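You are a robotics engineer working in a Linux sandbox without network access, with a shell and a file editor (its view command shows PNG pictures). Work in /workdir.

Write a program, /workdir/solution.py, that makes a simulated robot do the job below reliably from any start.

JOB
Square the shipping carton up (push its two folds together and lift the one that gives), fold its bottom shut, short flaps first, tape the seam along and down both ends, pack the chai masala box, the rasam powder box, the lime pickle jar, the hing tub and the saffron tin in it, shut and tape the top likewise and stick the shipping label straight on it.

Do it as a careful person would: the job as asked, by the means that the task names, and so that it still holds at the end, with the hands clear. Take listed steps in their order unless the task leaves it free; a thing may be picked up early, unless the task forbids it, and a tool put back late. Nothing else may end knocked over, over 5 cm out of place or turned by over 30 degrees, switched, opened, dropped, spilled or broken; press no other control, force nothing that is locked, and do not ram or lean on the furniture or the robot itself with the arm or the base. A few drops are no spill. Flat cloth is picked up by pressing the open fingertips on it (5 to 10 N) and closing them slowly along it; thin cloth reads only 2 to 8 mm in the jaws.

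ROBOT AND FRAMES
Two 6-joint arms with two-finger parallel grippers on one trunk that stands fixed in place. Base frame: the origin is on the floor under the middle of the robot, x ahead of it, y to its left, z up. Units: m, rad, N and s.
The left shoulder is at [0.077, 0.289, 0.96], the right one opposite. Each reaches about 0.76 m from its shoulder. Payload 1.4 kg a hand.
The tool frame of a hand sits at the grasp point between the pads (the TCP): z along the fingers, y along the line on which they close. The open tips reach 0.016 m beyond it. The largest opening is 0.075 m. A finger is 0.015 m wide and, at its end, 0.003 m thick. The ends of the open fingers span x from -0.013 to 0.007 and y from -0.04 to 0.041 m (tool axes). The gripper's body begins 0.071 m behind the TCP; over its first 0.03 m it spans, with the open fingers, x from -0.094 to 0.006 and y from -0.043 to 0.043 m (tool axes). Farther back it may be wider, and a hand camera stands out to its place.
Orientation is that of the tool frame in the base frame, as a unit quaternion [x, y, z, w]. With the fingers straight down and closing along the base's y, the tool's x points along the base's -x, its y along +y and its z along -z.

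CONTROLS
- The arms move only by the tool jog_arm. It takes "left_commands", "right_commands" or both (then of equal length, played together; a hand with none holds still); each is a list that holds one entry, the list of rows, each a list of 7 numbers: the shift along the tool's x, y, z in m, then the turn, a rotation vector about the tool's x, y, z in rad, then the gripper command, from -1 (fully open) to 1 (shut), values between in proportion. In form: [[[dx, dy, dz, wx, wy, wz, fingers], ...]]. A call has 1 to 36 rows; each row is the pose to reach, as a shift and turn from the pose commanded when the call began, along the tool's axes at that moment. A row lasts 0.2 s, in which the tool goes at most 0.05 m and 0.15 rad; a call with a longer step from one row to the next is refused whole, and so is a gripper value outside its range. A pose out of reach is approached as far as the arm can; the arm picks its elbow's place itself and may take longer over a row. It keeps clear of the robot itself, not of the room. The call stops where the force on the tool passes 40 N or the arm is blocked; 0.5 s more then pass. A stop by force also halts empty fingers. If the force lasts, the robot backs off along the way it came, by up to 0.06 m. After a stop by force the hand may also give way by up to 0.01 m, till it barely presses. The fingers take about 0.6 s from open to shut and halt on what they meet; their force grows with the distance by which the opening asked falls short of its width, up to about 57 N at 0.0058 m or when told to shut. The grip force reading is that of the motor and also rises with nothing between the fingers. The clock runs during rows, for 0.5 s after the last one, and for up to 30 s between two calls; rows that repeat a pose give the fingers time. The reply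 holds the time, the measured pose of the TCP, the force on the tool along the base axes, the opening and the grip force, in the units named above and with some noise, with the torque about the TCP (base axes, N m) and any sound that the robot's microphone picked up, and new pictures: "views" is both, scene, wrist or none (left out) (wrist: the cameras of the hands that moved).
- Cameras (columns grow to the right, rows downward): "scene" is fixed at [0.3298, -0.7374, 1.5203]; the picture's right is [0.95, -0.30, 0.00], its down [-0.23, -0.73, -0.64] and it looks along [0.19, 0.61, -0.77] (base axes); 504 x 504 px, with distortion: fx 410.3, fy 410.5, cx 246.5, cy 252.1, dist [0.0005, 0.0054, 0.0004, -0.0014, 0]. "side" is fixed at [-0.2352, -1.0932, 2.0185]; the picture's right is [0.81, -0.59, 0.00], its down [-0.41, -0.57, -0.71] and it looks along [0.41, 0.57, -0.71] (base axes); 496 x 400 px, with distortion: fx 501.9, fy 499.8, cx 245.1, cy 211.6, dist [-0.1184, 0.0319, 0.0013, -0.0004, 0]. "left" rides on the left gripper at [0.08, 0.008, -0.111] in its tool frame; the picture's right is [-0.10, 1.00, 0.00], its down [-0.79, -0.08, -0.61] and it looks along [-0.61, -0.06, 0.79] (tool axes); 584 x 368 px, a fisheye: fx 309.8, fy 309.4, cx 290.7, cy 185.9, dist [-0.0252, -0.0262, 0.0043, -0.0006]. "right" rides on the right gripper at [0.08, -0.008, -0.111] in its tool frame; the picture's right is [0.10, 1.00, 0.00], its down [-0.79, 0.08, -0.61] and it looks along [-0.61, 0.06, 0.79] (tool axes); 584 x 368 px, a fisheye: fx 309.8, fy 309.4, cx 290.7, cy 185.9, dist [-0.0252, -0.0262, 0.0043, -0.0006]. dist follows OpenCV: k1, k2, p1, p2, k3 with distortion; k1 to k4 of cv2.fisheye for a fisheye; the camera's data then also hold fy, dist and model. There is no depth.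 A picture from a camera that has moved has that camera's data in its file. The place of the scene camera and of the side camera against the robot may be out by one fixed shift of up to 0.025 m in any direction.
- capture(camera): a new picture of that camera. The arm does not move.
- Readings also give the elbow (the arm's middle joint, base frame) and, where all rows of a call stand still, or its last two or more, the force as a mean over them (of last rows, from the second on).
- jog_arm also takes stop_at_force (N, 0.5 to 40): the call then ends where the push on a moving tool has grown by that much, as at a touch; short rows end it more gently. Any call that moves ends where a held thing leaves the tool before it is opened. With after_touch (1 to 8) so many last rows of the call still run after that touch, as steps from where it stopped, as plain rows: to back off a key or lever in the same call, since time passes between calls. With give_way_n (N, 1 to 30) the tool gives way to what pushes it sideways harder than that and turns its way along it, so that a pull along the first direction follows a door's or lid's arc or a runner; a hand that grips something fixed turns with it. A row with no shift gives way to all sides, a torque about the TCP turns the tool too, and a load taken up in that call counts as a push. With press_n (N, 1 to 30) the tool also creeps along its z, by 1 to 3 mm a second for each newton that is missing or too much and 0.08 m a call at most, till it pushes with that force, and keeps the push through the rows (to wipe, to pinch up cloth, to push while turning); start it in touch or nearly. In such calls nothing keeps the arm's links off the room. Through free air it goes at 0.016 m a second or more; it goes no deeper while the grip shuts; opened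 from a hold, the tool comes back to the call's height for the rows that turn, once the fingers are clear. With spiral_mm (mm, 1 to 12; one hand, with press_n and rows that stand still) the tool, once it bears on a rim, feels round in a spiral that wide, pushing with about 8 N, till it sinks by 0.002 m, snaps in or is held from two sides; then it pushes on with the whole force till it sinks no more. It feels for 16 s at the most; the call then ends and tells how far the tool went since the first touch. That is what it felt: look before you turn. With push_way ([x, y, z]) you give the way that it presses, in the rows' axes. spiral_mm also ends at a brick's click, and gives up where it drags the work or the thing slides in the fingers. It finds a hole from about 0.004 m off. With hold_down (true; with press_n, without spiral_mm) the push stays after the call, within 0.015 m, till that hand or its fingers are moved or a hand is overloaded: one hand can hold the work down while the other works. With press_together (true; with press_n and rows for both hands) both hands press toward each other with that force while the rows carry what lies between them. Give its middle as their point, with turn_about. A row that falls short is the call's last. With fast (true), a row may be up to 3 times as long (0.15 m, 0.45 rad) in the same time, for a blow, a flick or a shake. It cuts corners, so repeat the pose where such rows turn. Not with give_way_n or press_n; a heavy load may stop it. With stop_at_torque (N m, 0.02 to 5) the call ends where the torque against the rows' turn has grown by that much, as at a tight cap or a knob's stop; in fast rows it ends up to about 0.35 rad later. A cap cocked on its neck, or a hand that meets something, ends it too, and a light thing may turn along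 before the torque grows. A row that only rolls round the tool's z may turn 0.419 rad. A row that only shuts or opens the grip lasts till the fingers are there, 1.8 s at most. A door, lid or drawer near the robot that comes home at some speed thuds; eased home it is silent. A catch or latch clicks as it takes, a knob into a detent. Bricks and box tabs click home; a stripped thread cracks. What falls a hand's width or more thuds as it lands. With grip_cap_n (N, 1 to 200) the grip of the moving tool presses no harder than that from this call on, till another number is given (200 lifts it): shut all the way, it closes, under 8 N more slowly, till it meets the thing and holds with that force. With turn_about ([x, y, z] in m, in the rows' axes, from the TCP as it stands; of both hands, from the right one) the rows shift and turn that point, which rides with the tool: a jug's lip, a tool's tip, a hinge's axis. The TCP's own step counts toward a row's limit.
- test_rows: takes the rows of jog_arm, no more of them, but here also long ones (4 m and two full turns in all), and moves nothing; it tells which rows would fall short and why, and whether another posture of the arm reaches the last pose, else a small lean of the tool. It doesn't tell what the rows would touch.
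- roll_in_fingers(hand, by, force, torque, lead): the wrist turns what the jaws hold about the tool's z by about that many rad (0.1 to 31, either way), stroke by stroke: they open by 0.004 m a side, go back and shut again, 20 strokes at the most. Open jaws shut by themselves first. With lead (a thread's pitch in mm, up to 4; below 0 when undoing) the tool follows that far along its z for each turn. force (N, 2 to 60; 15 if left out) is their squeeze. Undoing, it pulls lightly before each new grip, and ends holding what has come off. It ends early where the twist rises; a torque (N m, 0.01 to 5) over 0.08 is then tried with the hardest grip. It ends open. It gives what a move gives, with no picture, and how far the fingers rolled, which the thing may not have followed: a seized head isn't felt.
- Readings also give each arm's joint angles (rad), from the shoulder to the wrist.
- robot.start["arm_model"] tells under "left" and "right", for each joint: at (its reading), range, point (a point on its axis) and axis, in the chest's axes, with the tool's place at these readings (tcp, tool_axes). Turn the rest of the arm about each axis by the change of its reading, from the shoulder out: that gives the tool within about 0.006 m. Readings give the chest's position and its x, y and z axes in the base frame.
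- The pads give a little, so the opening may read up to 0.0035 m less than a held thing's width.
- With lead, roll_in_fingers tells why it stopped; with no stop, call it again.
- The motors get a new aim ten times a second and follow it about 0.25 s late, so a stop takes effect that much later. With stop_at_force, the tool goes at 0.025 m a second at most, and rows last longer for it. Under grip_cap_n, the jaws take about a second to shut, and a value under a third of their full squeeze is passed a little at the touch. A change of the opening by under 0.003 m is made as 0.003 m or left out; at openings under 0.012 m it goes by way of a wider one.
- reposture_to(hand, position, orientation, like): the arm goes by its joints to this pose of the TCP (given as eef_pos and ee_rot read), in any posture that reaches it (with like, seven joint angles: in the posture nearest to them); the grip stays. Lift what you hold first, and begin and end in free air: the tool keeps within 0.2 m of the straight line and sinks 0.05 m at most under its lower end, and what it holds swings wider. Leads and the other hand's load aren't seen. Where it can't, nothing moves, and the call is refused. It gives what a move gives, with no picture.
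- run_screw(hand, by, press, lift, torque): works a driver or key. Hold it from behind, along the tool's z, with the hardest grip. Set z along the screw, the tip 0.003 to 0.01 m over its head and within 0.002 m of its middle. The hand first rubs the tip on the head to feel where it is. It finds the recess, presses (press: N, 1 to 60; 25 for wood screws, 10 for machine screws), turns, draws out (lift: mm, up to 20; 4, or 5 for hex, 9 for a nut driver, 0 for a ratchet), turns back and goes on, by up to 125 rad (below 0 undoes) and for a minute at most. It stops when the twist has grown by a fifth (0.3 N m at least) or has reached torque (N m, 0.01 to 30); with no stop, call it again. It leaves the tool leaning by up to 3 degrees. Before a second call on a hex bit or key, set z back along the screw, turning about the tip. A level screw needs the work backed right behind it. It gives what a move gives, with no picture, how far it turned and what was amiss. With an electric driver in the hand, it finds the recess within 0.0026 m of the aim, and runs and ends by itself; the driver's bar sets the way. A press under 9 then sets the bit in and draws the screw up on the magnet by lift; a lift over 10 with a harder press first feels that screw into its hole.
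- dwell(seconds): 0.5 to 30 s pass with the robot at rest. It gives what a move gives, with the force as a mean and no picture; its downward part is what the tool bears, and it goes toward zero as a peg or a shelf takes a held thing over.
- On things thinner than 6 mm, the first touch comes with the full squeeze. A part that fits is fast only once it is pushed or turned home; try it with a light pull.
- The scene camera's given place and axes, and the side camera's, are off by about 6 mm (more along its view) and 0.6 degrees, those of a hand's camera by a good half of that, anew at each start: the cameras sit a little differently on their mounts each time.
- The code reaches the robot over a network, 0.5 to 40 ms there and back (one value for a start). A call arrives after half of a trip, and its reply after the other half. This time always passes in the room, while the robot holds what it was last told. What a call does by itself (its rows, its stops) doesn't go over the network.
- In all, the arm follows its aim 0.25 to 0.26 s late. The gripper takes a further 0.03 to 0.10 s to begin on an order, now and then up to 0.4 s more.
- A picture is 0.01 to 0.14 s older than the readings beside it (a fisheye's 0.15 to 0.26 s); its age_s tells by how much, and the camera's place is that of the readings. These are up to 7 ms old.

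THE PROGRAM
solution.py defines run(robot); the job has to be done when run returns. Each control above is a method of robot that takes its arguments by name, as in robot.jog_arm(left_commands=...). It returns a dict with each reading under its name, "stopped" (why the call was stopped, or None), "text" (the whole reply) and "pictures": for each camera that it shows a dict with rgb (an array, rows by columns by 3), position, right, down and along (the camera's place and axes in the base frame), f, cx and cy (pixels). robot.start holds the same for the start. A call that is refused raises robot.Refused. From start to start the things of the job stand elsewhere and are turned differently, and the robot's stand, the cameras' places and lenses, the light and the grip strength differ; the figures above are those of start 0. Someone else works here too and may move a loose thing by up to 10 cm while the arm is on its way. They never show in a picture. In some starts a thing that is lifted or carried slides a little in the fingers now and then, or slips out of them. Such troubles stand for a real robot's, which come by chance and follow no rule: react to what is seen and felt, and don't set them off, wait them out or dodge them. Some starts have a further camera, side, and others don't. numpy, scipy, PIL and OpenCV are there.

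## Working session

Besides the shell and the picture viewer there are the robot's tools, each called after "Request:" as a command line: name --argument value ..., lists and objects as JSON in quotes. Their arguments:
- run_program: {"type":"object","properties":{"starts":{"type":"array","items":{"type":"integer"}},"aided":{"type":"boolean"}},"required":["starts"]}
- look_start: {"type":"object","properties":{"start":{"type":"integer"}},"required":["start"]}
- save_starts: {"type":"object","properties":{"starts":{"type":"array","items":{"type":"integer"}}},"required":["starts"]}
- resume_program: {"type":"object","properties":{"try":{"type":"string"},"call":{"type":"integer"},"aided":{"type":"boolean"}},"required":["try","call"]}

Start 0 reads:
t: 0.0
left_eef_pos: [0.3133, 0.1131, 0.9879]
left_ee_rot: [0.003, 1.0, -0.006, -0.002]
left_force: [0.3, -0.2, 0.7]
left_wrist_torque: [-0.01, -0.01, 0.0]
left_width: 0.0751
left_grasp_force: 0.0
left_joint angles: [0.555, 0.302, 0.0, 1.445, 1.389, 1.559, 0.55]
left_elbow: [0.144, 0.2481, 1.2121]
right_eef_pos: [0.2589, -0.0853, 0.9861]
right_ee_rot: [-0.007, 1.0, 0.001, 0.003]
right_force: [0.2, -0.5, -0.9]
right_wrist_torque: [-0.02, -0.01, 0.03]
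right_width: 0.0751
right_grasp_force: 0.1
right_joint angles: [0.726, 0.195, 0.0, 1.585, 1.356, 1.573, 0.712]
right_elbow: [0.1129, -0.253, 1.219]
chest position: [-0.0001, -0.0, 0.9601]
chest axes: [[1.0, -0.0002, 0.0], [0.0002, 1.0, 0.0], [0.0, 0.0, 1.0]]
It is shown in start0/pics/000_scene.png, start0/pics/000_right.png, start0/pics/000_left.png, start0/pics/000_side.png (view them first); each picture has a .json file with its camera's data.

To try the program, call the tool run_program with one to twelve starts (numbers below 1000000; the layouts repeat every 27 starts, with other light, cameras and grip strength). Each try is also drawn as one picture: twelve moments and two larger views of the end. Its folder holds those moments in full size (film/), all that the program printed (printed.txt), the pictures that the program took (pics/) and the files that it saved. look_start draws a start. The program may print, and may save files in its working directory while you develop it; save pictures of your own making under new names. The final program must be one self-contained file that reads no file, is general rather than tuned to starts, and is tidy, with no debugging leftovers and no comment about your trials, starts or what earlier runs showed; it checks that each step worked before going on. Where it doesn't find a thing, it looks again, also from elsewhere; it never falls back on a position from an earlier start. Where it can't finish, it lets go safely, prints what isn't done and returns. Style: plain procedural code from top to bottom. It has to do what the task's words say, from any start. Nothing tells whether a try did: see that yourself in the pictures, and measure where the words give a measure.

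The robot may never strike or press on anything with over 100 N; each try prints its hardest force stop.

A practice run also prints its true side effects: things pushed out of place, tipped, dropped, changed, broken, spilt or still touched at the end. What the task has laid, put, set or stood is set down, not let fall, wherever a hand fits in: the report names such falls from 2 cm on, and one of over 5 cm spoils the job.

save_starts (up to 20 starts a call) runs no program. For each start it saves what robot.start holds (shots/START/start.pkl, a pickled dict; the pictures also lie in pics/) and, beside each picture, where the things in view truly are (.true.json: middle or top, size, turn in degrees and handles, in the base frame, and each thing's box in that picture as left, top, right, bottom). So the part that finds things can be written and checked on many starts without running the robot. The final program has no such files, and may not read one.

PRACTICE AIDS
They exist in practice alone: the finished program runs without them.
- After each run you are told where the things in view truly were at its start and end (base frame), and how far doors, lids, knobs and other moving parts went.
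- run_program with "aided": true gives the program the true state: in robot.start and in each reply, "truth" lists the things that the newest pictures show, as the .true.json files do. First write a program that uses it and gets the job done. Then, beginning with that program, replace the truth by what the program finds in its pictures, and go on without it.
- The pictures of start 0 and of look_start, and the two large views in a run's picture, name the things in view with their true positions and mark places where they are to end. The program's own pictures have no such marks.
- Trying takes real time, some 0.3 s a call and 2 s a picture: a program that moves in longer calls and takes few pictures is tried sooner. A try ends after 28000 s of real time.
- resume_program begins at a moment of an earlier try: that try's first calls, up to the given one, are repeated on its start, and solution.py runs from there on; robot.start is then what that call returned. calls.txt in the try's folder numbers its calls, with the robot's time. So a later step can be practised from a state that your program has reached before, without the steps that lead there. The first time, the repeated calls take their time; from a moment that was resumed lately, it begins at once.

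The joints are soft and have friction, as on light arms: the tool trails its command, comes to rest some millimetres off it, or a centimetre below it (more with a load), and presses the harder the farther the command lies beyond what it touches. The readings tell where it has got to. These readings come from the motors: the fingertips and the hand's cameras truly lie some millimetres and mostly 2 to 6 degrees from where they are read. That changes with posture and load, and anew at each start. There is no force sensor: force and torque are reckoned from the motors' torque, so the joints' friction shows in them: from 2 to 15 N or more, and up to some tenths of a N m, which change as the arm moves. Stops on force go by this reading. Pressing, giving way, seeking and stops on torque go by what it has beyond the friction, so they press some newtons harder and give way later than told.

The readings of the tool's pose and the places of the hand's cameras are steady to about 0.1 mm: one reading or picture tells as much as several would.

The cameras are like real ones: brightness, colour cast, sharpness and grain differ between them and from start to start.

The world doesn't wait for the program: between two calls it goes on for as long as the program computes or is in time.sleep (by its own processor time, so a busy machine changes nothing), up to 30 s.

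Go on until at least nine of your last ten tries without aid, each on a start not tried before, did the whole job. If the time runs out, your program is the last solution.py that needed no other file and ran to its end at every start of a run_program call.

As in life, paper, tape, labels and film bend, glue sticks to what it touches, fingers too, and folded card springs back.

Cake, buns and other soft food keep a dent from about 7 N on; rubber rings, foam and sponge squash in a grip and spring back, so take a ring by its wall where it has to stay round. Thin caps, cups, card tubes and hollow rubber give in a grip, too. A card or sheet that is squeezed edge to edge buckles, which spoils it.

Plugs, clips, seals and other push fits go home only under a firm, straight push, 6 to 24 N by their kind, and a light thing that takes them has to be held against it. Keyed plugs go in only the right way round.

```bash
cd /workdir && ls -laR . | head -100 && nproc && free -g && python3 -V && pip list 2>/dev/null | head -50
```

```text
.:
total 16
drwxr-xr-x  4 agent agent 4096 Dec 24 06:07 .
drwxr-xr-x 22 root  root  4096 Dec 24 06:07 ..
drwxr-xr-x  2 agent agent 4096 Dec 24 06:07 pics
drwxr-xr-x  3 agent agent 4096 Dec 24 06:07 start0

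./pics:
total 8
drwxr-xr-x 2 agent agent 4096 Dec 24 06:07 .
drwxr-xr-x 4 agent agent 4096 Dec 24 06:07 ..

./start0:
total 12
drwxr-xr-x 3 agent agent 4096 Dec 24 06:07 .
drwxr-xr-x 4 agent agent 4096 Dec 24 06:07 ..
drwxr-xr-x 2 agent agent 4096 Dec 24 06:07 pics

./start0/pics:
total 1268
drwxr-xr-x 2 agent agent   4096 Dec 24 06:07 .
drwxr-xr-x 3 agent agent   4096 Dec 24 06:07 ..
-rw-r--r-- 1 agent agent    278 Jan  1  1970 000_left.json
-rw-r--r-- 1 agent agent 266986 Jan  1  1970 000_left.png
-rw-r--r-- 1 agent agent    273 Jan  1  1970 000_right.json
-rw-r--r-- 1 agent agent 284970 Jan  1  1970 000_right.png
-rw-r--r-- 1 agent agent    275 Jan  1  1970 000_scene.json
-rw-r--r-- 1 agent agent 382829 Jan  1  1970 000_scene.png
-rw-r--r-- 1 agent agent    277 Jan  1  1970 000_side.json
-rw-r--r-- 1 agent agent 329941 Jan  1  1970 000_side.png
2
               total        used        free      shared  buff/cache   available
Mem:               3           0           3           0           0           3
Swap:              0           0           0
Python 3.13.15
```

View /workdir/start0/pics/000_scene.png

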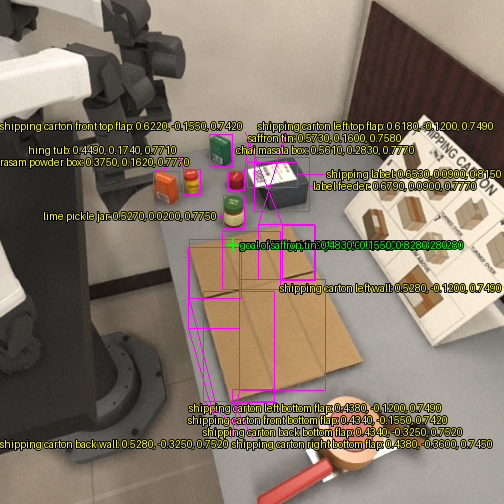

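View /workdir/start0/pics/000_right.png

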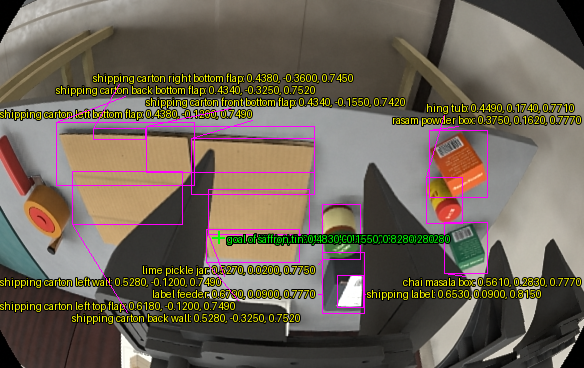

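View /workdir/start0/pics/000_left.png

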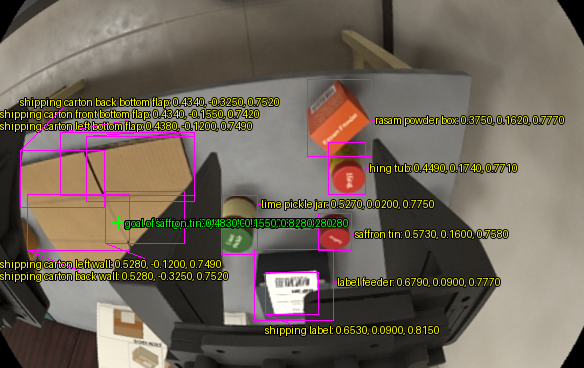

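View /workdir/start0/pics/000_side.png

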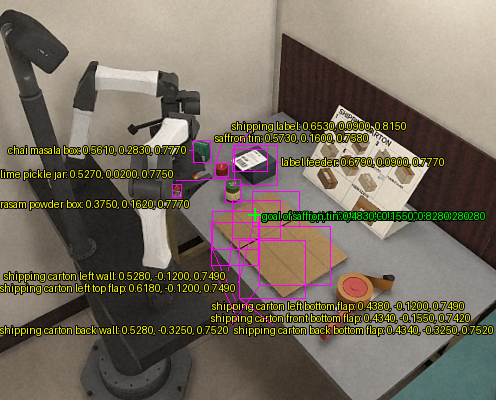

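Request:
save_starts --starts '[0,1,2,3,4,5,6,7,8,9,10,11,12,13,14,15,16,17,18,19]'

```text
shots/0: start.pkl, pics/000_scene.true.json, pics/000_right.true.json, pics/000_left.true.json, pics/000_side.true.json
shots/1: start.pkl, pics/000_scene.true.json, pics/000_right.true.json, pics/000_left.true.json, pics/000_side.true.json
shots/2: start.pkl, pics/000_scene.true.json, pics/000_right.true.json, pics/000_left.true.json, pics/000_side.true.json
shots/3: start.pkl, pics/000_scene.true.json, pics/000_right.true.json, pics/000_left.true.json, pics/000_side.true.json
shots/4: start.pkl, pics/000_scene.true.json, pics/000_right.true.json, pics/000_left.true.json, pics/000_side.true.json
shots/5: start.pkl, pics/000_scene.true.json, pics/000_right.true.json, pics/000_left.true.json, pics/000_side.true.json
shots/6: start.pkl, pics/000_scene.true.json, pics/000_right.true.json, pics/000_left.true.json, pics/000_side.true.json
shots/7: start.pkl, pics/000_scene.true.json, pics/000_right.true.json, pics/000_left.true.json, pics/000_side.true.json
shots/8: start.pkl, pics/000_scene.true.json, pics/000_right.true.json, pics/000_left.true.json, pics/000_side.true.json
shots/9: start.pkl, pics/000_scene.true.json, pics/000_right.true.json, pics/000_left.true.json, pics/000_side.true.json
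shots/10: start.pkl, pics/000_scene.true.json, pics/000_right.true.json, pics/000_left.true.json, pics/000_side.true.json
shots/11: start.pkl, pics/000_scene.true.json, pics/000_right.true.json, pics/000_left.true.json, pics/000_side.true.json
shots/12: start.pkl, pics/000_scene.true.json, pics/000_right.true.json, pics/000_left.true.json, pics/000_side.true.json
shots/13: start.pkl, pics/000_scene.true.json, pics/000_right.true.json, pics/000_left.true.json, pics/000_side.true.json
shots/14: start.pkl, pics/000_scene.true.json, pics/000_right.true.json, pics/000_left.true.json, pics/000_side.true.json
shots/15: start.pkl, pics/000_scene.true.json, pics/000_right.true.json, pics/000_left.true.json, pics/000_side.true.json
shots/16: start.pkl, pics/000_scene.true.json, pics/000_right.true.json, pics/000_left.true.json, pics/000_side.true.json
shots/17: start.pkl, pics/000_scene.true.json, pics/000_right.true.json, pics/000_left.true.json, pics/000_side.true.json
shots/18: start.pkl, pics/000_scene.true.json, pics/000_right.true.json, pics/000_left.true.json, pics/000_side.true.json
shots/19: start.pkl, pics/000_scene.true.json, pics/000_right.true.json, pics/000_left.true.json, pics/000_side.true.json
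```

```bash
cd /workdir && cat start0/pics/*.json; python3 -c "
import numpy, scipy, cv2, PIL; print(numpy.__version__, scipy.__version__, cv2.__version__, PIL.__version__)"; python3 -c "import matplotlib; print(matplotlib.__version__)"; python3 -c "import mujoco"; python3 -c "import sklearn"; python3 -c "import torch"; which gcc g++ cc
```

```text
{"position": [0.2343, 0.1229, 1.0984], "right": [0.1018, 0.9947, -0.0138], "down": [0.7884, -0.0722, 0.6109], "along": [0.6066, -0.0731, -0.7916], "f": 309.8, "cx": 290.7, "cy": 185.9, "fy": 309.4, "dist": [-0.0252, -0.0262, 0.0043, -0.0006], "model": "fisheye", "age_s": 0.201}{"position": [0.1782, -0.0953, 1.0971], "right": [-0.113, 0.9936, 0.0], "down": [0.7824, 0.0889, 0.6163], "along": [0.6124, 0.0696, -0.7875], "f": 309.8, "cx": 290.7, "cy": 185.9, "fy": 309.4, "dist": [-0.0252, -0.0262, 0.0043, -0.0006], "model": "fisheye", "age_s": 0.194}{"position": [0.3298, -0.7374, 1.5203], "right": [0.9549, -0.297, 0.0], "down": [-0.2277, -0.732, -0.6421], "along": [0.1907, 0.6131, -0.7666], "f": 410.3, "cx": 246.5, "cy": 252.1, "fy": 410.5, "dist": [0.0005, 0.0054, 0.0004, -0.0014, 0], "model": "radial", "age_s": 0.071}{"position": [-0.2352, -1.0932, 2.0185], "right": [0.8109, -0.5852, 0.0], "down": [-0.4126, -0.5717, -0.7091], "along": [0.415, 0.575, -0.7051], "f": 501.9, "cx": 245.1, "cy": 211.6, "fy": 499.8, "dist": [-0.1184, 0.0319, 0.0013, -0.0004, 0], "model": "radial", "age_s": 0.102}2.3.5 1.16.1 4.12.0 12.3.0Traceback (most recent call last):
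  File "<string>", line 1, in <module>
    import matplotlib; print(matplotlib.__version__)
    ^^^^^^^^^^^^^^^^^
ModuleNotFoundError: No module named 'matplotlib'
Traceback (most recent call last):
  File "<string>", line 1, in <module>
    import sklearn
ModuleNotFoundError: No module named 'sklearn'
Traceback (most recent call last):
  File "<string>", line 1, in <module>
    import torch
ModuleNotFoundError: No module named 'torch'
which: no gcc in (/usr/local/sbin:/usr/local/bin:/usr/sbin:/usr/bin:/sbin:/bin)
which: no g++ in (/usr/local/sbin:/usr/local/bin:/usr/sbin:/usr/bin:/sbin:/bin)
which: no cc in (/usr/local/sbin:/usr/local/bin:/usr/sbin:/usr/bin:/sbin:/bin)
```

Request:
save_starts --starts '[20,21,22,23,24,25,26]'

```text
shots/20: start.pkl, pics/000_scene.true.json, pics/000_right.true.json, pics/000_left.true.json, pics/000_side.true.json
shots/21: start.pkl, pics/000_scene.true.json, pics/000_right.true.json, pics/000_left.true.json, pics/000_side.true.json
shots/22: start.pkl, pics/000_scene.true.json, pics/000_right.true.json, pics/000_left.true.json, pics/000_side.true.json
shots/23: start.pkl, pics/000_scene.true.json, pics/000_right.true.json, pics/000_left.true.json, pics/000_side.true.json
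shots/24: start.pkl, pics/000_scene.true.json, pics/000_right.true.json, pics/000_left.true.json, pics/000_side.true.json
shots/25: start.pkl, pics/000_scene.true.json, pics/000_right.true.json, pics/000_left.true.json, pics/000_side.true.json
shots/26: start.pkl, pics/000_scene.true.json, pics/000_right.true.json, pics/000_left.true.json, pics/000_side.true.json
```

```bash
cd /workdir && ls -R shots/0; python3 -c "
import pickle,json
d=pickle.load(open('shots/0/start.pkl','rb'))
for k,v in d.items():
    if k=='pictures':
        for c,p in v.items(): print(c,{a:(b if a!='rgb' else b.shape) for a,b in p.items()})
    else: print(k,':',v)
"; cat shots/0/pics/000_scene.true.json
```

```text
shots/0:
pics
start.pkl

shots/0/pics:
000_left.json
000_left.png
000_left.true.json
000_right.json
000_right.png
000_right.true.json
000_scene.json
000_scene.png
000_scene.true.json
000_side.json
000_side.png
000_side.true.json
stopped : None
text : t: 0.0
left_eef_pos: [0.3133, 0.1131, 0.9879]
left_ee_rot: [0.003, 1.0, -0.006, -0.002]
left_force: [0.3, -0.2, 0.7]
left_wrist_torque: [-0.01, -0.01, 0.0]
left_width: 0.0751
left_grasp_force: 0.0
left_joint angles: [0.555, 0.302, 0.0, 1.445, 1.389, 1.559, 0.55]
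left_elbow: [0.144, 0.2481, 1.2121]
right_eef_pos: [0.2589, -0.0853, 0.9861]
right_ee_rot: [-0.007, 1.0, 0.001, 0.003]
right_force: [0.2, -0.5, -0.9]
right_wrist_torque: [-0.02, -0.01, 0.03]
right_width: 0.0751
right_grasp_force: 0.1
right_joint angles: [0.726, 0.195, 0.0, 1.585, 1.356, 1.573, 0.712]
right_elbow: [0.1129, -0.253, 1.219]
chest position: [-0.0001, -0.0, 0.9601]
chest axes: [[1.0, -0.0002, 0.0], [0.0002, 1.0, 0.0], [0.0, 0.0, 1.0]]
t : 0.0
left_eef_pos : [0.3133, 0.1131, 0.9879]
left_ee_rot : [0.003, 1.0, -0.006, -0.002]
left_force : [0.3, -0.2, 0.7]
left_wrist_torque : [-0.01, -0.01, 0.0]
left_width : 0.0751
left_grasp_force : 0.0
left_joint angles : [0.555, 0.302, 0.0, 1.445, 1.389, 1.559, 0.55]
left_elbow : [0.144, 0.2481, 1.2121]
right_eef_pos : [0.2589, -0.0853, 0.9861]
right_ee_rot : [-0.007, 1.0, 0.001, 0.003]
right_force : [0.2, -0.5, -0.9]
right_wrist_torque : [-0.02, -0.01, 0.03]
right_width : 0.0751
right_grasp_force : 0.1
right_joint angles : [0.726, 0.195, 0.0, 1.585, 1.356, 1.573, 0.712]
right_elbow : [0.1129, -0.253, 1.219]
chest position : [-0.0001, -0.0, 0.9601]
chest axes : [[1.0, -0.0002, 0.0], [0.0002, 1.0, 0.0], [0.0, 0.0, 1.0]]
scene {'position': array([ 0.3298, -0.7374,  1.5203]), 'right': array([ 0.9549, -0.297 ,  0.    ]), 'down': array([-0.2277, -0.732 , -0.6421]), 'along': array([ 0.1907,  0.6131, -0.7666]), 'f': 410.3, 'cx': 246.5, 'cy': 252.1, 'fy': 410.5, 'dist': array([ 0.0005,  0.0054,  0.0004, -0.0014,  0.    ]), 'model': 'radial', 'age_s': 0.071, 'rgb': (504, 504, 3)}
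right {'position': array([ 0.1782, -0.0953,  1.0971]), 'right': array([-0.113 ,  0.9936,  0.    ]), 'down': array([0.7824, 0.0889, 0.6163]), 'along': array([ 0.6124,  0.0696, -0.7875]), 'f': 309.8, 'cx': 290.7, 'cy': 185.9, 'fy': 309.4, 'dist': array([-0.0252, -0.0262,  0.0043, -0.0006]), 'model': 'fisheye', 'age_s': 0.194, 'rgb': (368, 584, 3)}
left {'position': array([0.2343, 0.1229, 1.0984]), 'right': array([ 0.1018,  0.9947, -0.0138]), 'down': array([ 0.7884, -0.0722,  0.6109]), 'along': array([ 0.6066, -0.0731, -0.7916]), 'f': 309.8, 'cx': 290.7, 'cy': 185.9, 'fy': 309.4, 'dist': array([-0.0252, -0.0262,  0.0043, -0.0006]), 'model': 'fisheye', 'age_s': 0.201, 'rgb': (368, 584, 3)}
side {'position': array([-0.2352, -1.0932,  2.0185]), 'right': array([ 0.8109, -0.5852,  0.    ]), 'down': array([-0.4126, -0.5717, -0.7091]), 'along': array([ 0.415 ,  0.575 , -0.7051]), 'f': 501.9, 'cx': 245.1, 'cy': 211.6, 'fy': 499.8, 'dist': array([-0.1184,  0.0319,  0.0013, -0.0004,  0.    ]), 'model': 'radial', 'age_s': 0.102, 'rgb': (400, 496, 3)}
arm_model : {'left': {'at': [0.55554, 0.30177, 0.0, 1.44583, 1.38998, 1.55858, 0.55013], 'range': [[-2.58309, 3.01942], [-1.53589, 2.05949], [0.0, 0.0], [0.03491, 3.05433], [-1.53589, 1.53589], [0.03491, 3.10669], [-2.05949, 2.05949]], 'point': [[0.06, 0.3, -0.0409], [0.077, 0.2894, 0.0], [0.077, 0.2894, 0.0], [0.1437, 0.248, 0.2521], [0.3575, 0.1153, 0.268], [0.3914, 0.0943, 0.1942], [0.3577, 0.1147, 0.1587]], 'axis': [[0.0, 0.0, -1.0], [0.5274, 0.8496, 0.0], [0.0, 0.0, 0.0], [0.5274, 0.8496, 0.0], [0.5274, 0.8496, 0.0], [0.8496, -0.5274, 0.0041], [0.003, 0.0126, 0.9999]], 'slides': [False, False, False, False, False, False, False], 'tcp': [0.3133, 0.1133, 0.0279], 'tool_axes': [[-1.0, 0.0056, 0.003], [0.0055, 0.9999, -0.0126], [-0.003,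 -0.0126, -0.9999]]}, 'right': {'at': [0.72641, 0.19635, 0.0, 1.58441, 1.35612, 1.57324, 0.71209], 'range': [[-2.58309, 3.01942], [-1.53589, 2.05949], [0.0, 0.0], [0.03491, 3.05433], [-1.53589, 1.53589], [0.03491, 3.10669], [-2.05949, 2.05949]], 'point': [[0.06, -0.3, -0.0409], [0.0749, -0.2867, 0.0], [0.0749, -0.2867, 0.0], [0.1134, -0.2525, 0.2589], [0.3019, -0.085, 0.2666], [0.3317, -0.0586, 0.1927], [0.3024, -0.0848, 0.1573]], 'axis': [[0.0, 0.0, 1.0], [-0.6642, 0.7476, 0.0], [0.0, 0.0, 0.0], [-0.6642, 0.7476, 0.0], [-0.6642, 0.7476, 0.0], [-0.7476, -0.6642, -0.0048], [0.0052, 0.0014, -1.0]], 'slides': [False, False, False, False, False, False, False], 'tcp': [0.2591, -0.0852, 0.026], 'tool_axes': [[-0.9999, -0.0144, -0.0052], [-0.0144, 0.9999, 0.0013], [0.0052, 0.0014, -1.0]]}}
{"time_s": 0.0, "things": [{"name": "chai masala box", "centre": [0.561, 0.283, 0.777], "size": [0.056, 0.034, 0.075], "yaw": 122.0, "tilt": 0, "foot_top_z": [0.74, 0.815], "box": [209, 134, 232, 166]}, {"name": "shipping carton inside", "top": [0.483, -0.155, 0.828], "size": [0.228, 0.158], "yaw": -90.0}, {"name": "rasam powder box", "centre": [0.375, 0.162, 0.777], "size": [0.056, 0.034, 0.075], "yaw": 132.0, "tilt": 0, "foot_top_z": [0.74, 0.815], "box": [153, 171, 179, 205]}, {"name": "lime pickle jar", "centre": [0.527, 0.02, 0.775], "size": [0.052, 0.052, 0.07], "yaw": 150.0, "tilt": 0, "foot_top_z": [0.74, 0.81], "box": [223, 195, 244, 228]}, {"name": "hing tub", "centre": [0.449, 0.174, 0.771], "size": [0.04, 0.04, 0.062], "yaw": 6.0, "tilt": 0, "foot_top_z": [0.74, 0.802], "box": [183, 169, 200, 194]}, {"name": "saffron tin", "centre": [0.573, 0.16, 0.758], "size": [0.046, 0.046, 0.036], "yaw": -131.0, "tilt": 0, "foot_top_z": [0.74, 0.776], "box": [228, 171, 244, 190]}, {"name": "shipping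 label", "centre": [0.653, 0.09, 0.815], "size": [0.076, 0.114, 0.0], "yaw": -90.0, "tilt": 0, "foot_top_z": [0.814, 0.816], "box": [247, 162, 297, 187]}, {"name": "shipping carton left bottom flap", "centre": [0.438, -0.12, 0.749], "handles": [[0.403, -0.147, 0.75]], "moves": "turns", "axis": [0.0, -1.0, 0.03], "pivot": [0.481, -0.12, 0.749], "now": 0.0, "shut_open": [90.0, 0.0], "box": [189, 239, 241, 298]}, {"name": "shipping carton front bottom flap", "centre": [0.434, -0.155, 0.742], "handles": [[0.399, -0.116, 0.742]], "moves": "turns", "axis": [0.0, 1.0, 0.0], "pivot": [0.477, -0.155, 0.742], "now": 0.0, "shut_open": [90.0, 0.0], "box": [188, 247, 239, 328]}, {"name": "shipping carton left wall", "centre": [0.528, -0.12, 0.749], "moves": "turns", "axis": [-1.0, 0.0, 0.0], "pivot": [0.528, -0.205, 0.75], "now": 2.0, "shut_open": [90.0, 0.0], "box": [222, 231, 280, 289]}, {"name": "shipping carton back bottom flap", "centre": [0.434, -0.325, 0.752], "handles": [[0.399, -0.364, 0.752]], "moves": "turns", "axis": [0.0, -1.0, 0.0], "pivot": [0.477, -0.325, 0.752], "now": 0.0, "shut_open": [90.0, 0.0], "box": [203, 291, 274, 401]}, {"name": "shipping carton right bottom flap", "centre": [0.438, -0.36, 0.745], "handles": [[0.403, -0.333, 0.744]], "moves": "turns", "axis": [0.0, 1.0, -0.03], "pivot": [0.481, -0.36, 0.745], "now": -0.0, "shut_open": [90.0, 0.0], "box": [232, 389, 274, 402]}, {"name": "label feeder", "centre": [0.679, 0.09, 0.777], "size": [0.12, 0.118, 0.075], "yaw": -90.0, "tilt": 0, "foot_top_z": [0.74, 0.815], "box": [254, 157, 309, 211]}, {"name": "shipping carton left top flap", "centre": [0.618, -0.12, 0.749], "handles": [[0.653, -0.12, 0.749]], "moves": "turns", "axis": [0.0, 1.0, -0.03], "pivot": [0.575, -0.12, 0.749], "now": 0.0, "shut_open": [90.0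, 0.0], "box": [258, 224, 314, 279]}, {"name": "shipping carton back wall", "centre": [0.528, -0.325, 0.752], "moves": "turns", "axis": [-1.0, 0.0, 0.0], "pivot": [0.528, -0.445, 0.75], "now": 178.0, "shut_open": [90.0, 0.0], "box": [239, 279, 325, 390]}, {"name": "shipping carton front top flap", "centre": [0.622, -0.155, 0.742], "handles": [[0.657, -0.155, 0.742]], "moves": "turns", "axis": [0.0, -1.0, 0.0], "pivot": [0.579, -0.155, 0.742], "now": 0.0, "shut_open": [90.0, 0.0], "box": [282, 225, 315, 280]}]}
```

```bash
cd /workdir && mkdir -p tools v && cat > tools/up.py <<'E'
import sys,cv2
# usage: up.py in out scale [x0 y0 x1 y1]
a=sys.argv
im=cv2.imread(a[1]); s=float(a[3])
if len(a)>4:
    x0,y0,x1,y1=map(int,a[4:8]); im=im[y0:y1,x0:x1]
cv2.imwrite(a[2],cv2.resize(im,None,fx=s,fy=s,interpolation=cv2.INTER_CUBIC))
E
python3 tools/up.py shots/0/pics/000_scene.png v/a.png 2.4; python3 tools/up.py shots/0/pics/000_right.png v/b.png 2.4; python3 tools/up.py shots/0/pics/000_side.png v/c.png 4 180 90 496 380; python3 -c "
import json
for c in ['right','left','side']:
  d=json.load(open('shots/0/pics/000_%s.true.json'%c))
  print(c)
  for t in d['things']: print('  ',t)
"
```

```text
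right
   {'name': 'chai masala box', 'centre': [0.561, 0.283, 0.777], 'size': [0.056, 0.034, 0.075], 'yaw': 122.0, 'tilt': 0, 'foot_top_z': [0.74, 0.815], 'box': [444, 222, 487, 273]}
   {'name': 'shipping carton inside', 'top': [0.483, -0.155, 0.828], 'size': [0.228, 0.158], 'yaw': -90.0}
   {'name': 'rasam powder box', 'centre': [0.375, 0.162, 0.777], 'size': [0.056, 0.034, 0.075], 'yaw': 132.0, 'tilt': 0, 'foot_top_z': [0.74, 0.815], 'box': [429, 130, 487, 197]}
   {'name': 'lime pickle jar', 'centre': [0.527, 0.02, 0.775], 'size': [0.052, 0.052, 0.07], 'yaw': 150.0, 'tilt': 0, 'foot_top_z': [0.74, 0.81], 'box': [322, 204, 360, 259]}
   {'name': 'hing tub', 'centre': [0.449, 0.174, 0.771], 'size': [0.04, 0.04, 0.062], 'yaw': 6.0, 'tilt': 0, 'foot_top_z': [0.74, 0.802], 'box': [426, 177, 462, 223]}
   {'name': 'saffron tin', 'centre': [0.573, 0.16, 0.758], 'size': [0.046, 0.046, 0.036], 'yaw': -131.0, 'tilt': 0, 'foot_top_z': [0.74, 0.776]}
   {'name': 'shipping label', 'centre': [0.653, 0.09, 0.815], 'size': [0.076, 0.114, 0.0], 'yaw': -90.0, 'tilt': 0, 'foot_top_z': [0.814, 0.816], 'box': [337, 275, 363, 307]}
   {'name': 'shipping carton left bottom flap', 'centre': [0.438, -0.12, 0.749], 'handles': [[0.403, -0.147, 0.75]], 'moves': 'turns', 'axis': [0.0, -1.0, 0.03], 'pivot': [0.481, -0.12, 0.749], 'now': 0.0, 'shut_open': [90.0, 0.0], 'box': [191, 138, 314, 194]}
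   {'name': 'shipping carton front bottom flap', 'centre': [0.434, -0.155, 0.742], 'handles': [[0.399, -0.116, 0.742]], 'moves': 'turns', 'axis': [0.0, 1.0, 0.0], 'pivot': [0.477, -0.155, 0.742], 'now': 0.0, 'shut_open': [90.0, 0.0], 'box': [146, 126, 314, 172]}
   {'name': 'shipping carton left wall', 'centre': [0.528, -0.12, 0.749], 'moves': 'turns', 'axis': [-1.0, 0.0, 0.0], 'pivot': [0.528, -0.205, 0.75], 'now': 2.0, 'shut_open': [90.0, 0.0], 'box': [208, 189, 309, 234]}
   {'name': 'shipping carton back bottom flap', 'centre': [0.434, -0.325, 0.752], 'handles': [[0.399, -0.364, 0.752]], 'moves': 'turns', 'axis': [0.0, -1.0, 0.0], 'pivot': [0.477, -0.325, 0.752], 'now': 0.0, 'shut_open': [90.0, 0.0], 'box': [56, 122, 194, 185]}
   {'name': 'shipping carton right bottom flap', 'centre': [0.438, -0.36, 0.745], 'handles': [[0.403, -0.333, 0.744]], 'moves': 'turns', 'axis': [0.0, 1.0, -0.03], 'pivot': [0.481, -0.36, 0.745], 'now': -0.0, 'shut_open': [90.0, 0.0], 'box': [93, 128, 145, 139]}
   {'name': 'label feeder', 'centre': [0.679, 0.09, 0.777], 'size': [0.12, 0.118, 0.075], 'yaw': -90.0, 'tilt': 0, 'foot_top_z': [0.74, 0.815], 'box': [322, 252, 364, 313]}
   {'name': 'shipping carton left top flap', 'centre': [0.618, -0.12, 0.749], 'handles': [[0.653, -0.12, 0.749]], 'moves': 'turns', 'axis': [0.0, 1.0, -0.03], 'pivot': [0.575, -0.12, 0.749], 'now': 0.0, 'shut_open': [90.0, 0.0], 'box': [206, 229, 299, 262]}
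   {'name': 'shipping carton back wall', 'centre': [0.528, -0.325, 0.752], 'moves': 'turns', 'axis': [-1.0, 0.0, 0.0], 'pivot': [0.528, -0.445, 0.75], 'now': 178.0, 'shut_open': [90.0, 0.0], 'box': [72, 171, 182, 224]}
   {'name': 'shipping carton front top flap', 'centre': [0.622, -0.155, 0.742], 'handles': [[0.657, -0.155, 0.742]], 'moves': 'turns', 'axis': [0.0, -1.0, 0.0], 'pivot': [0.579, -0.155, 0.742], 'now': 0.0, 'shut_open': [90.0, 0.0]}
left
   {'name': 'chai masala box', 'centre': [0.561, 0.283, 0.777], 'size': [0.056, 0.034, 0.075], 'yaw': 122.0, 'tilt': 0, 'foot_top_z': [0.74, 0.815]}
   {'name': 'shipping carton inside', 'top': [0.483, -0.155, 0.828], 'size': [0.228, 0.158], 'yaw': -90.0}
   {'name': 'rasam powder box', 'centre': [0.375, 0.162, 0.777], 'size': [0.056, 0.034, 0.075], 'yaw': 132.0, 'tilt': 0, 'foot_top_z': [0.74, 0.815], 'box': [307, 79, 371, 156]}
   {'name': 'lime pickle jar', 'centre': [0.527, 0.02, 0.775], 'size': [0.052, 0.052, 0.07], 'yaw': 150.0, 'tilt': 0, 'foot_top_z': [0.74, 0.81], 'box': [221, 195, 257, 254]}
   {'name': 'hing tub', 'centre': [0.449, 0.174, 0.771], 'size': [0.04, 0.04, 0.062], 'yaw': 6.0, 'tilt': 0, 'foot_top_z': [0.74, 0.802], 'box': [328, 142, 365, 194]}
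   {'name': 'saffron tin', 'centre': [0.573, 0.16, 0.758], 'size': [0.046, 0.046, 0.036], 'yaw': -131.0, 'tilt': 0, 'foot_top_z': [0.74, 0.776], 'box': [318, 213, 351, 250]}
   {'name': 'shipping label', 'centre': [0.653, 0.09, 0.815], 'size': [0.076, 0.114, 0.0], 'yaw': -90.0, 'tilt': 0, 'foot_top_z': [0.814, 0.816], 'box': [265, 272, 318, 314]}
   {'name': 'shipping carton left bottom flap', 'centre': [0.438, -0.12, 0.749], 'handles': [[0.403, -0.147, 0.75]], 'moves': 'turns', 'axis': [0.0, -1.0, 0.03], 'pivot': [0.481, -0.12, 0.749], 'now': 0.0, 'shut_open': [90.0, 0.0], 'box': [86, 136, 194, 201]}
   {'name': 'shipping carton front bottom flap', 'centre': [0.434, -0.155, 0.742], 'handles': [[0.399, -0.116, 0.742]], 'moves': 'turns', 'axis': [0.0, 1.0, 0.0], 'pivot': [0.477, -0.155, 0.742], 'now': 0.0, 'shut_open': [90.0, 0.0], 'box': [60, 132, 194, 195]}
   {'name': 'shipping carton left wall', 'centre': [0.528, -0.12, 0.749], 'moves': 'turns', 'axis': [-1.0, 0.0, 0.0], 'pivot': [0.528, -0.205, 0.75], 'now': 2.0, 'shut_open': [90.0, 0.0], 'box': [105, 191, 184, 243]}
   {'name': 'shipping carton back bottom flap', 'centre': [0.434, -0.325, 0.752], 'handles': [[0.399, -0.364, 0.752]], 'moves': 'turns', 'axis': [0.0, -1.0, 0.0], 'pivot': [0.477, -0.325, 0.752], 'now': 0.0, 'shut_open': [90.0, 0.0], 'box': [20, 150, 104, 207]}
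   {'name': 'shipping carton right bottom flap', 'centre': [0.438, -0.36, 0.745], 'handles': [[0.403, -0.333, 0.744]], 'moves': 'turns', 'axis': [0.0, 1.0, -0.03], 'pivot': [0.481, -0.36, 0.745], 'now': -0.0, 'shut_open': [90.0, 0.0]}
   {'name': 'label feeder', 'centre': [0.679, 0.09, 0.777], 'size': [0.12, 0.118, 0.075], 'yaw': -90.0, 'tilt': 0, 'foot_top_z': [0.74, 0.815], 'box': [254, 249, 333, 320]}
   {'name': 'shipping carton left top flap', 'centre': [0.618, -0.12, 0.749], 'handles': [[0.653, -0.12, 0.749]], 'moves': 'turns', 'axis': [0.0, 1.0, -0.03], 'pivot': [0.575, -0.12, 0.749], 'now': 0.0, 'shut_open': [90.0, 0.0]}
   {'name': 'shipping carton back wall', 'centre': [0.528, -0.325, 0.752], 'moves': 'turns', 'axis': [-1.0, 0.0, 0.0], 'pivot': [0.528, -0.445, 0.75], 'now': 178.0, 'shut_open': [90.0, 0.0], 'box': [27, 194, 129, 250]}
   {'name': 'shipping carton front top flap', 'centre': [0.622, -0.155, 0.742], 'handles': [[0.657, -0.155, 0.742]], 'moves': 'turns', 'axis': [0.0, -1.0, 0.0], 'pivot': [0.579, -0.155, 0.742], 'now': 0.0, 'shut_open': [90.0, 0.0]}
side
   {'name': 'chai masala box', 'centre': [0.561, 0.283, 0.777], 'size': [0.056, 0.034, 0.075], 'yaw': 122.0, 'tilt': 0, 'foot_top_z': [0.74, 0.815], 'box': [193, 140, 210, 162]}
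   {'name': 'shipping carton inside', 'top': [0.483, -0.155, 0.828], 'size': [0.228, 0.158], 'yaw': -90.0}
   {'name': 'rasam powder box', 'centre': [0.375, 0.162, 0.777], 'size': [0.056, 0.034, 0.075], 'yaw': 132.0, 'tilt': 0, 'foot_top_z': [0.74, 0.815], 'box': [172, 184, 181, 196]}
   {'name': 'lime pickle jar', 'centre': [0.527, 0.02, 0.775], 'size': [0.052, 0.052, 0.07], 'yaw': 150.0, 'tilt': 0, 'foot_top_z': [0.74, 0.81], 'box': [225, 179, 240, 203]}
   {'name': 'hing tub', 'centre': [0.449, 0.174, 0.771], 'size': [0.04, 0.04, 0.062], 'yaw': 6.0, 'tilt': 0, 'foot_top_z': [0.74, 0.802]}
   {'name': 'saffron tin', 'centre': [0.573, 0.16, 0.758], 'size': [0.046, 0.046, 0.036], 'yaw': -131.0, 'tilt': 0, 'foot_top_z': [0.74, 0.776], 'box': [215, 163, 228, 176]}
   {'name': 'shipping label', 'centre': [0.653, 0.09, 0.815], 'size': [0.076, 0.114, 0.0], 'yaw': -90.0, 'tilt': 0, 'foot_top_z': [0.814, 0.816], 'box': [232, 149, 267, 171]}
   {'name': 'shipping carton left bottom flap', 'centre': [0.438, -0.12, 0.749], 'handles': [[0.403, -0.147, 0.75]], 'moves': 'turns', 'axis': [0.0, -1.0, 0.03], 'pivot': [0.481, -0.12, 0.749], 'now': 0.0, 'shut_open': [90.0, 0.0], 'box': [212, 211, 259, 249]}
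   {'name': 'shipping carton front bottom flap', 'centre': [0.434, -0.155, 0.742], 'handles': [[0.399, -0.116, 0.742]], 'moves': 'turns', 'axis': [0.0, 1.0, 0.0], 'pivot': [0.477, -0.155, 0.742], 'now': 0.0, 'shut_open': [90.0, 0.0], 'box': [211, 222, 258, 265]}
   {'name': 'shipping carton left wall', 'centre': [0.528, -0.12, 0.749], 'moves': 'turns', 'axis': [-1.0, 0.0, 0.0], 'pivot': [0.528, -0.205, 0.75], 'now': 2.0, 'shut_open': [90.0, 0.0], 'box': [232, 200, 280, 238]}
   {'name': 'shipping carton back bottom flap', 'centre': [0.434, -0.325, 0.752], 'handles': [[0.399, -0.364, 0.752]], 'moves': 'turns', 'axis': [0.0, -1.0, 0.0], 'pivot': [0.477, -0.325, 0.752], 'now': 0.0, 'shut_open': [90.0, 0.0], 'box': [239, 240, 305, 298]}
   {'name': 'shipping carton right bottom flap', 'centre': [0.438, -0.36, 0.745], 'handles': [[0.403, -0.333, 0.744]], 'moves': 'turns', 'axis': [0.0, 1.0, -0.03], 'pivot': [0.481, -0.36, 0.745], 'now': -0.0, 'shut_open': [90.0, 0.0]}
   {'name': 'label feeder', 'centre': [0.679, 0.09, 0.777], 'size': [0.12, 0.118, 0.075], 'yaw': -90.0, 'tilt': 0, 'foot_top_z': [0.74, 0.815], 'box': [234, 145, 277, 185]}
   {'name': 'shipping carton left top flap', 'centre': [0.618, -0.12, 0.749], 'handles': [[0.653, -0.12, 0.749]], 'moves': 'turns', 'axis': [0.0, 1.0, -0.03], 'pivot': [0.575, -0.12, 0.749], 'now': 0.0, 'shut_open': [90.0, 0.0], 'box': [252, 191, 299, 226]}
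   {'name': 'shipping carton back wall', 'centre': [0.528, -0.325, 0.752], 'moves': 'turns', 'axis': [-1.0, 0.0, 0.0], 'pivot': [0.528, -0.445, 0.75], 'now': 178.0, 'shut_open': [90.0, 0.0], 'box': [259, 226, 330, 285]}
   {'name': 'shipping carton front top flap', 'centre': [0.622, -0.155, 0.742], 'handles': [[0.657, -0.155, 0.742]], 'moves': 'turns', 'axis': [0.0, -1.0, 0.0], 'pivot': [0.579, -0.155, 0.742], 'now': 0.0, 'shut_open': [90.0, 0.0]}
```

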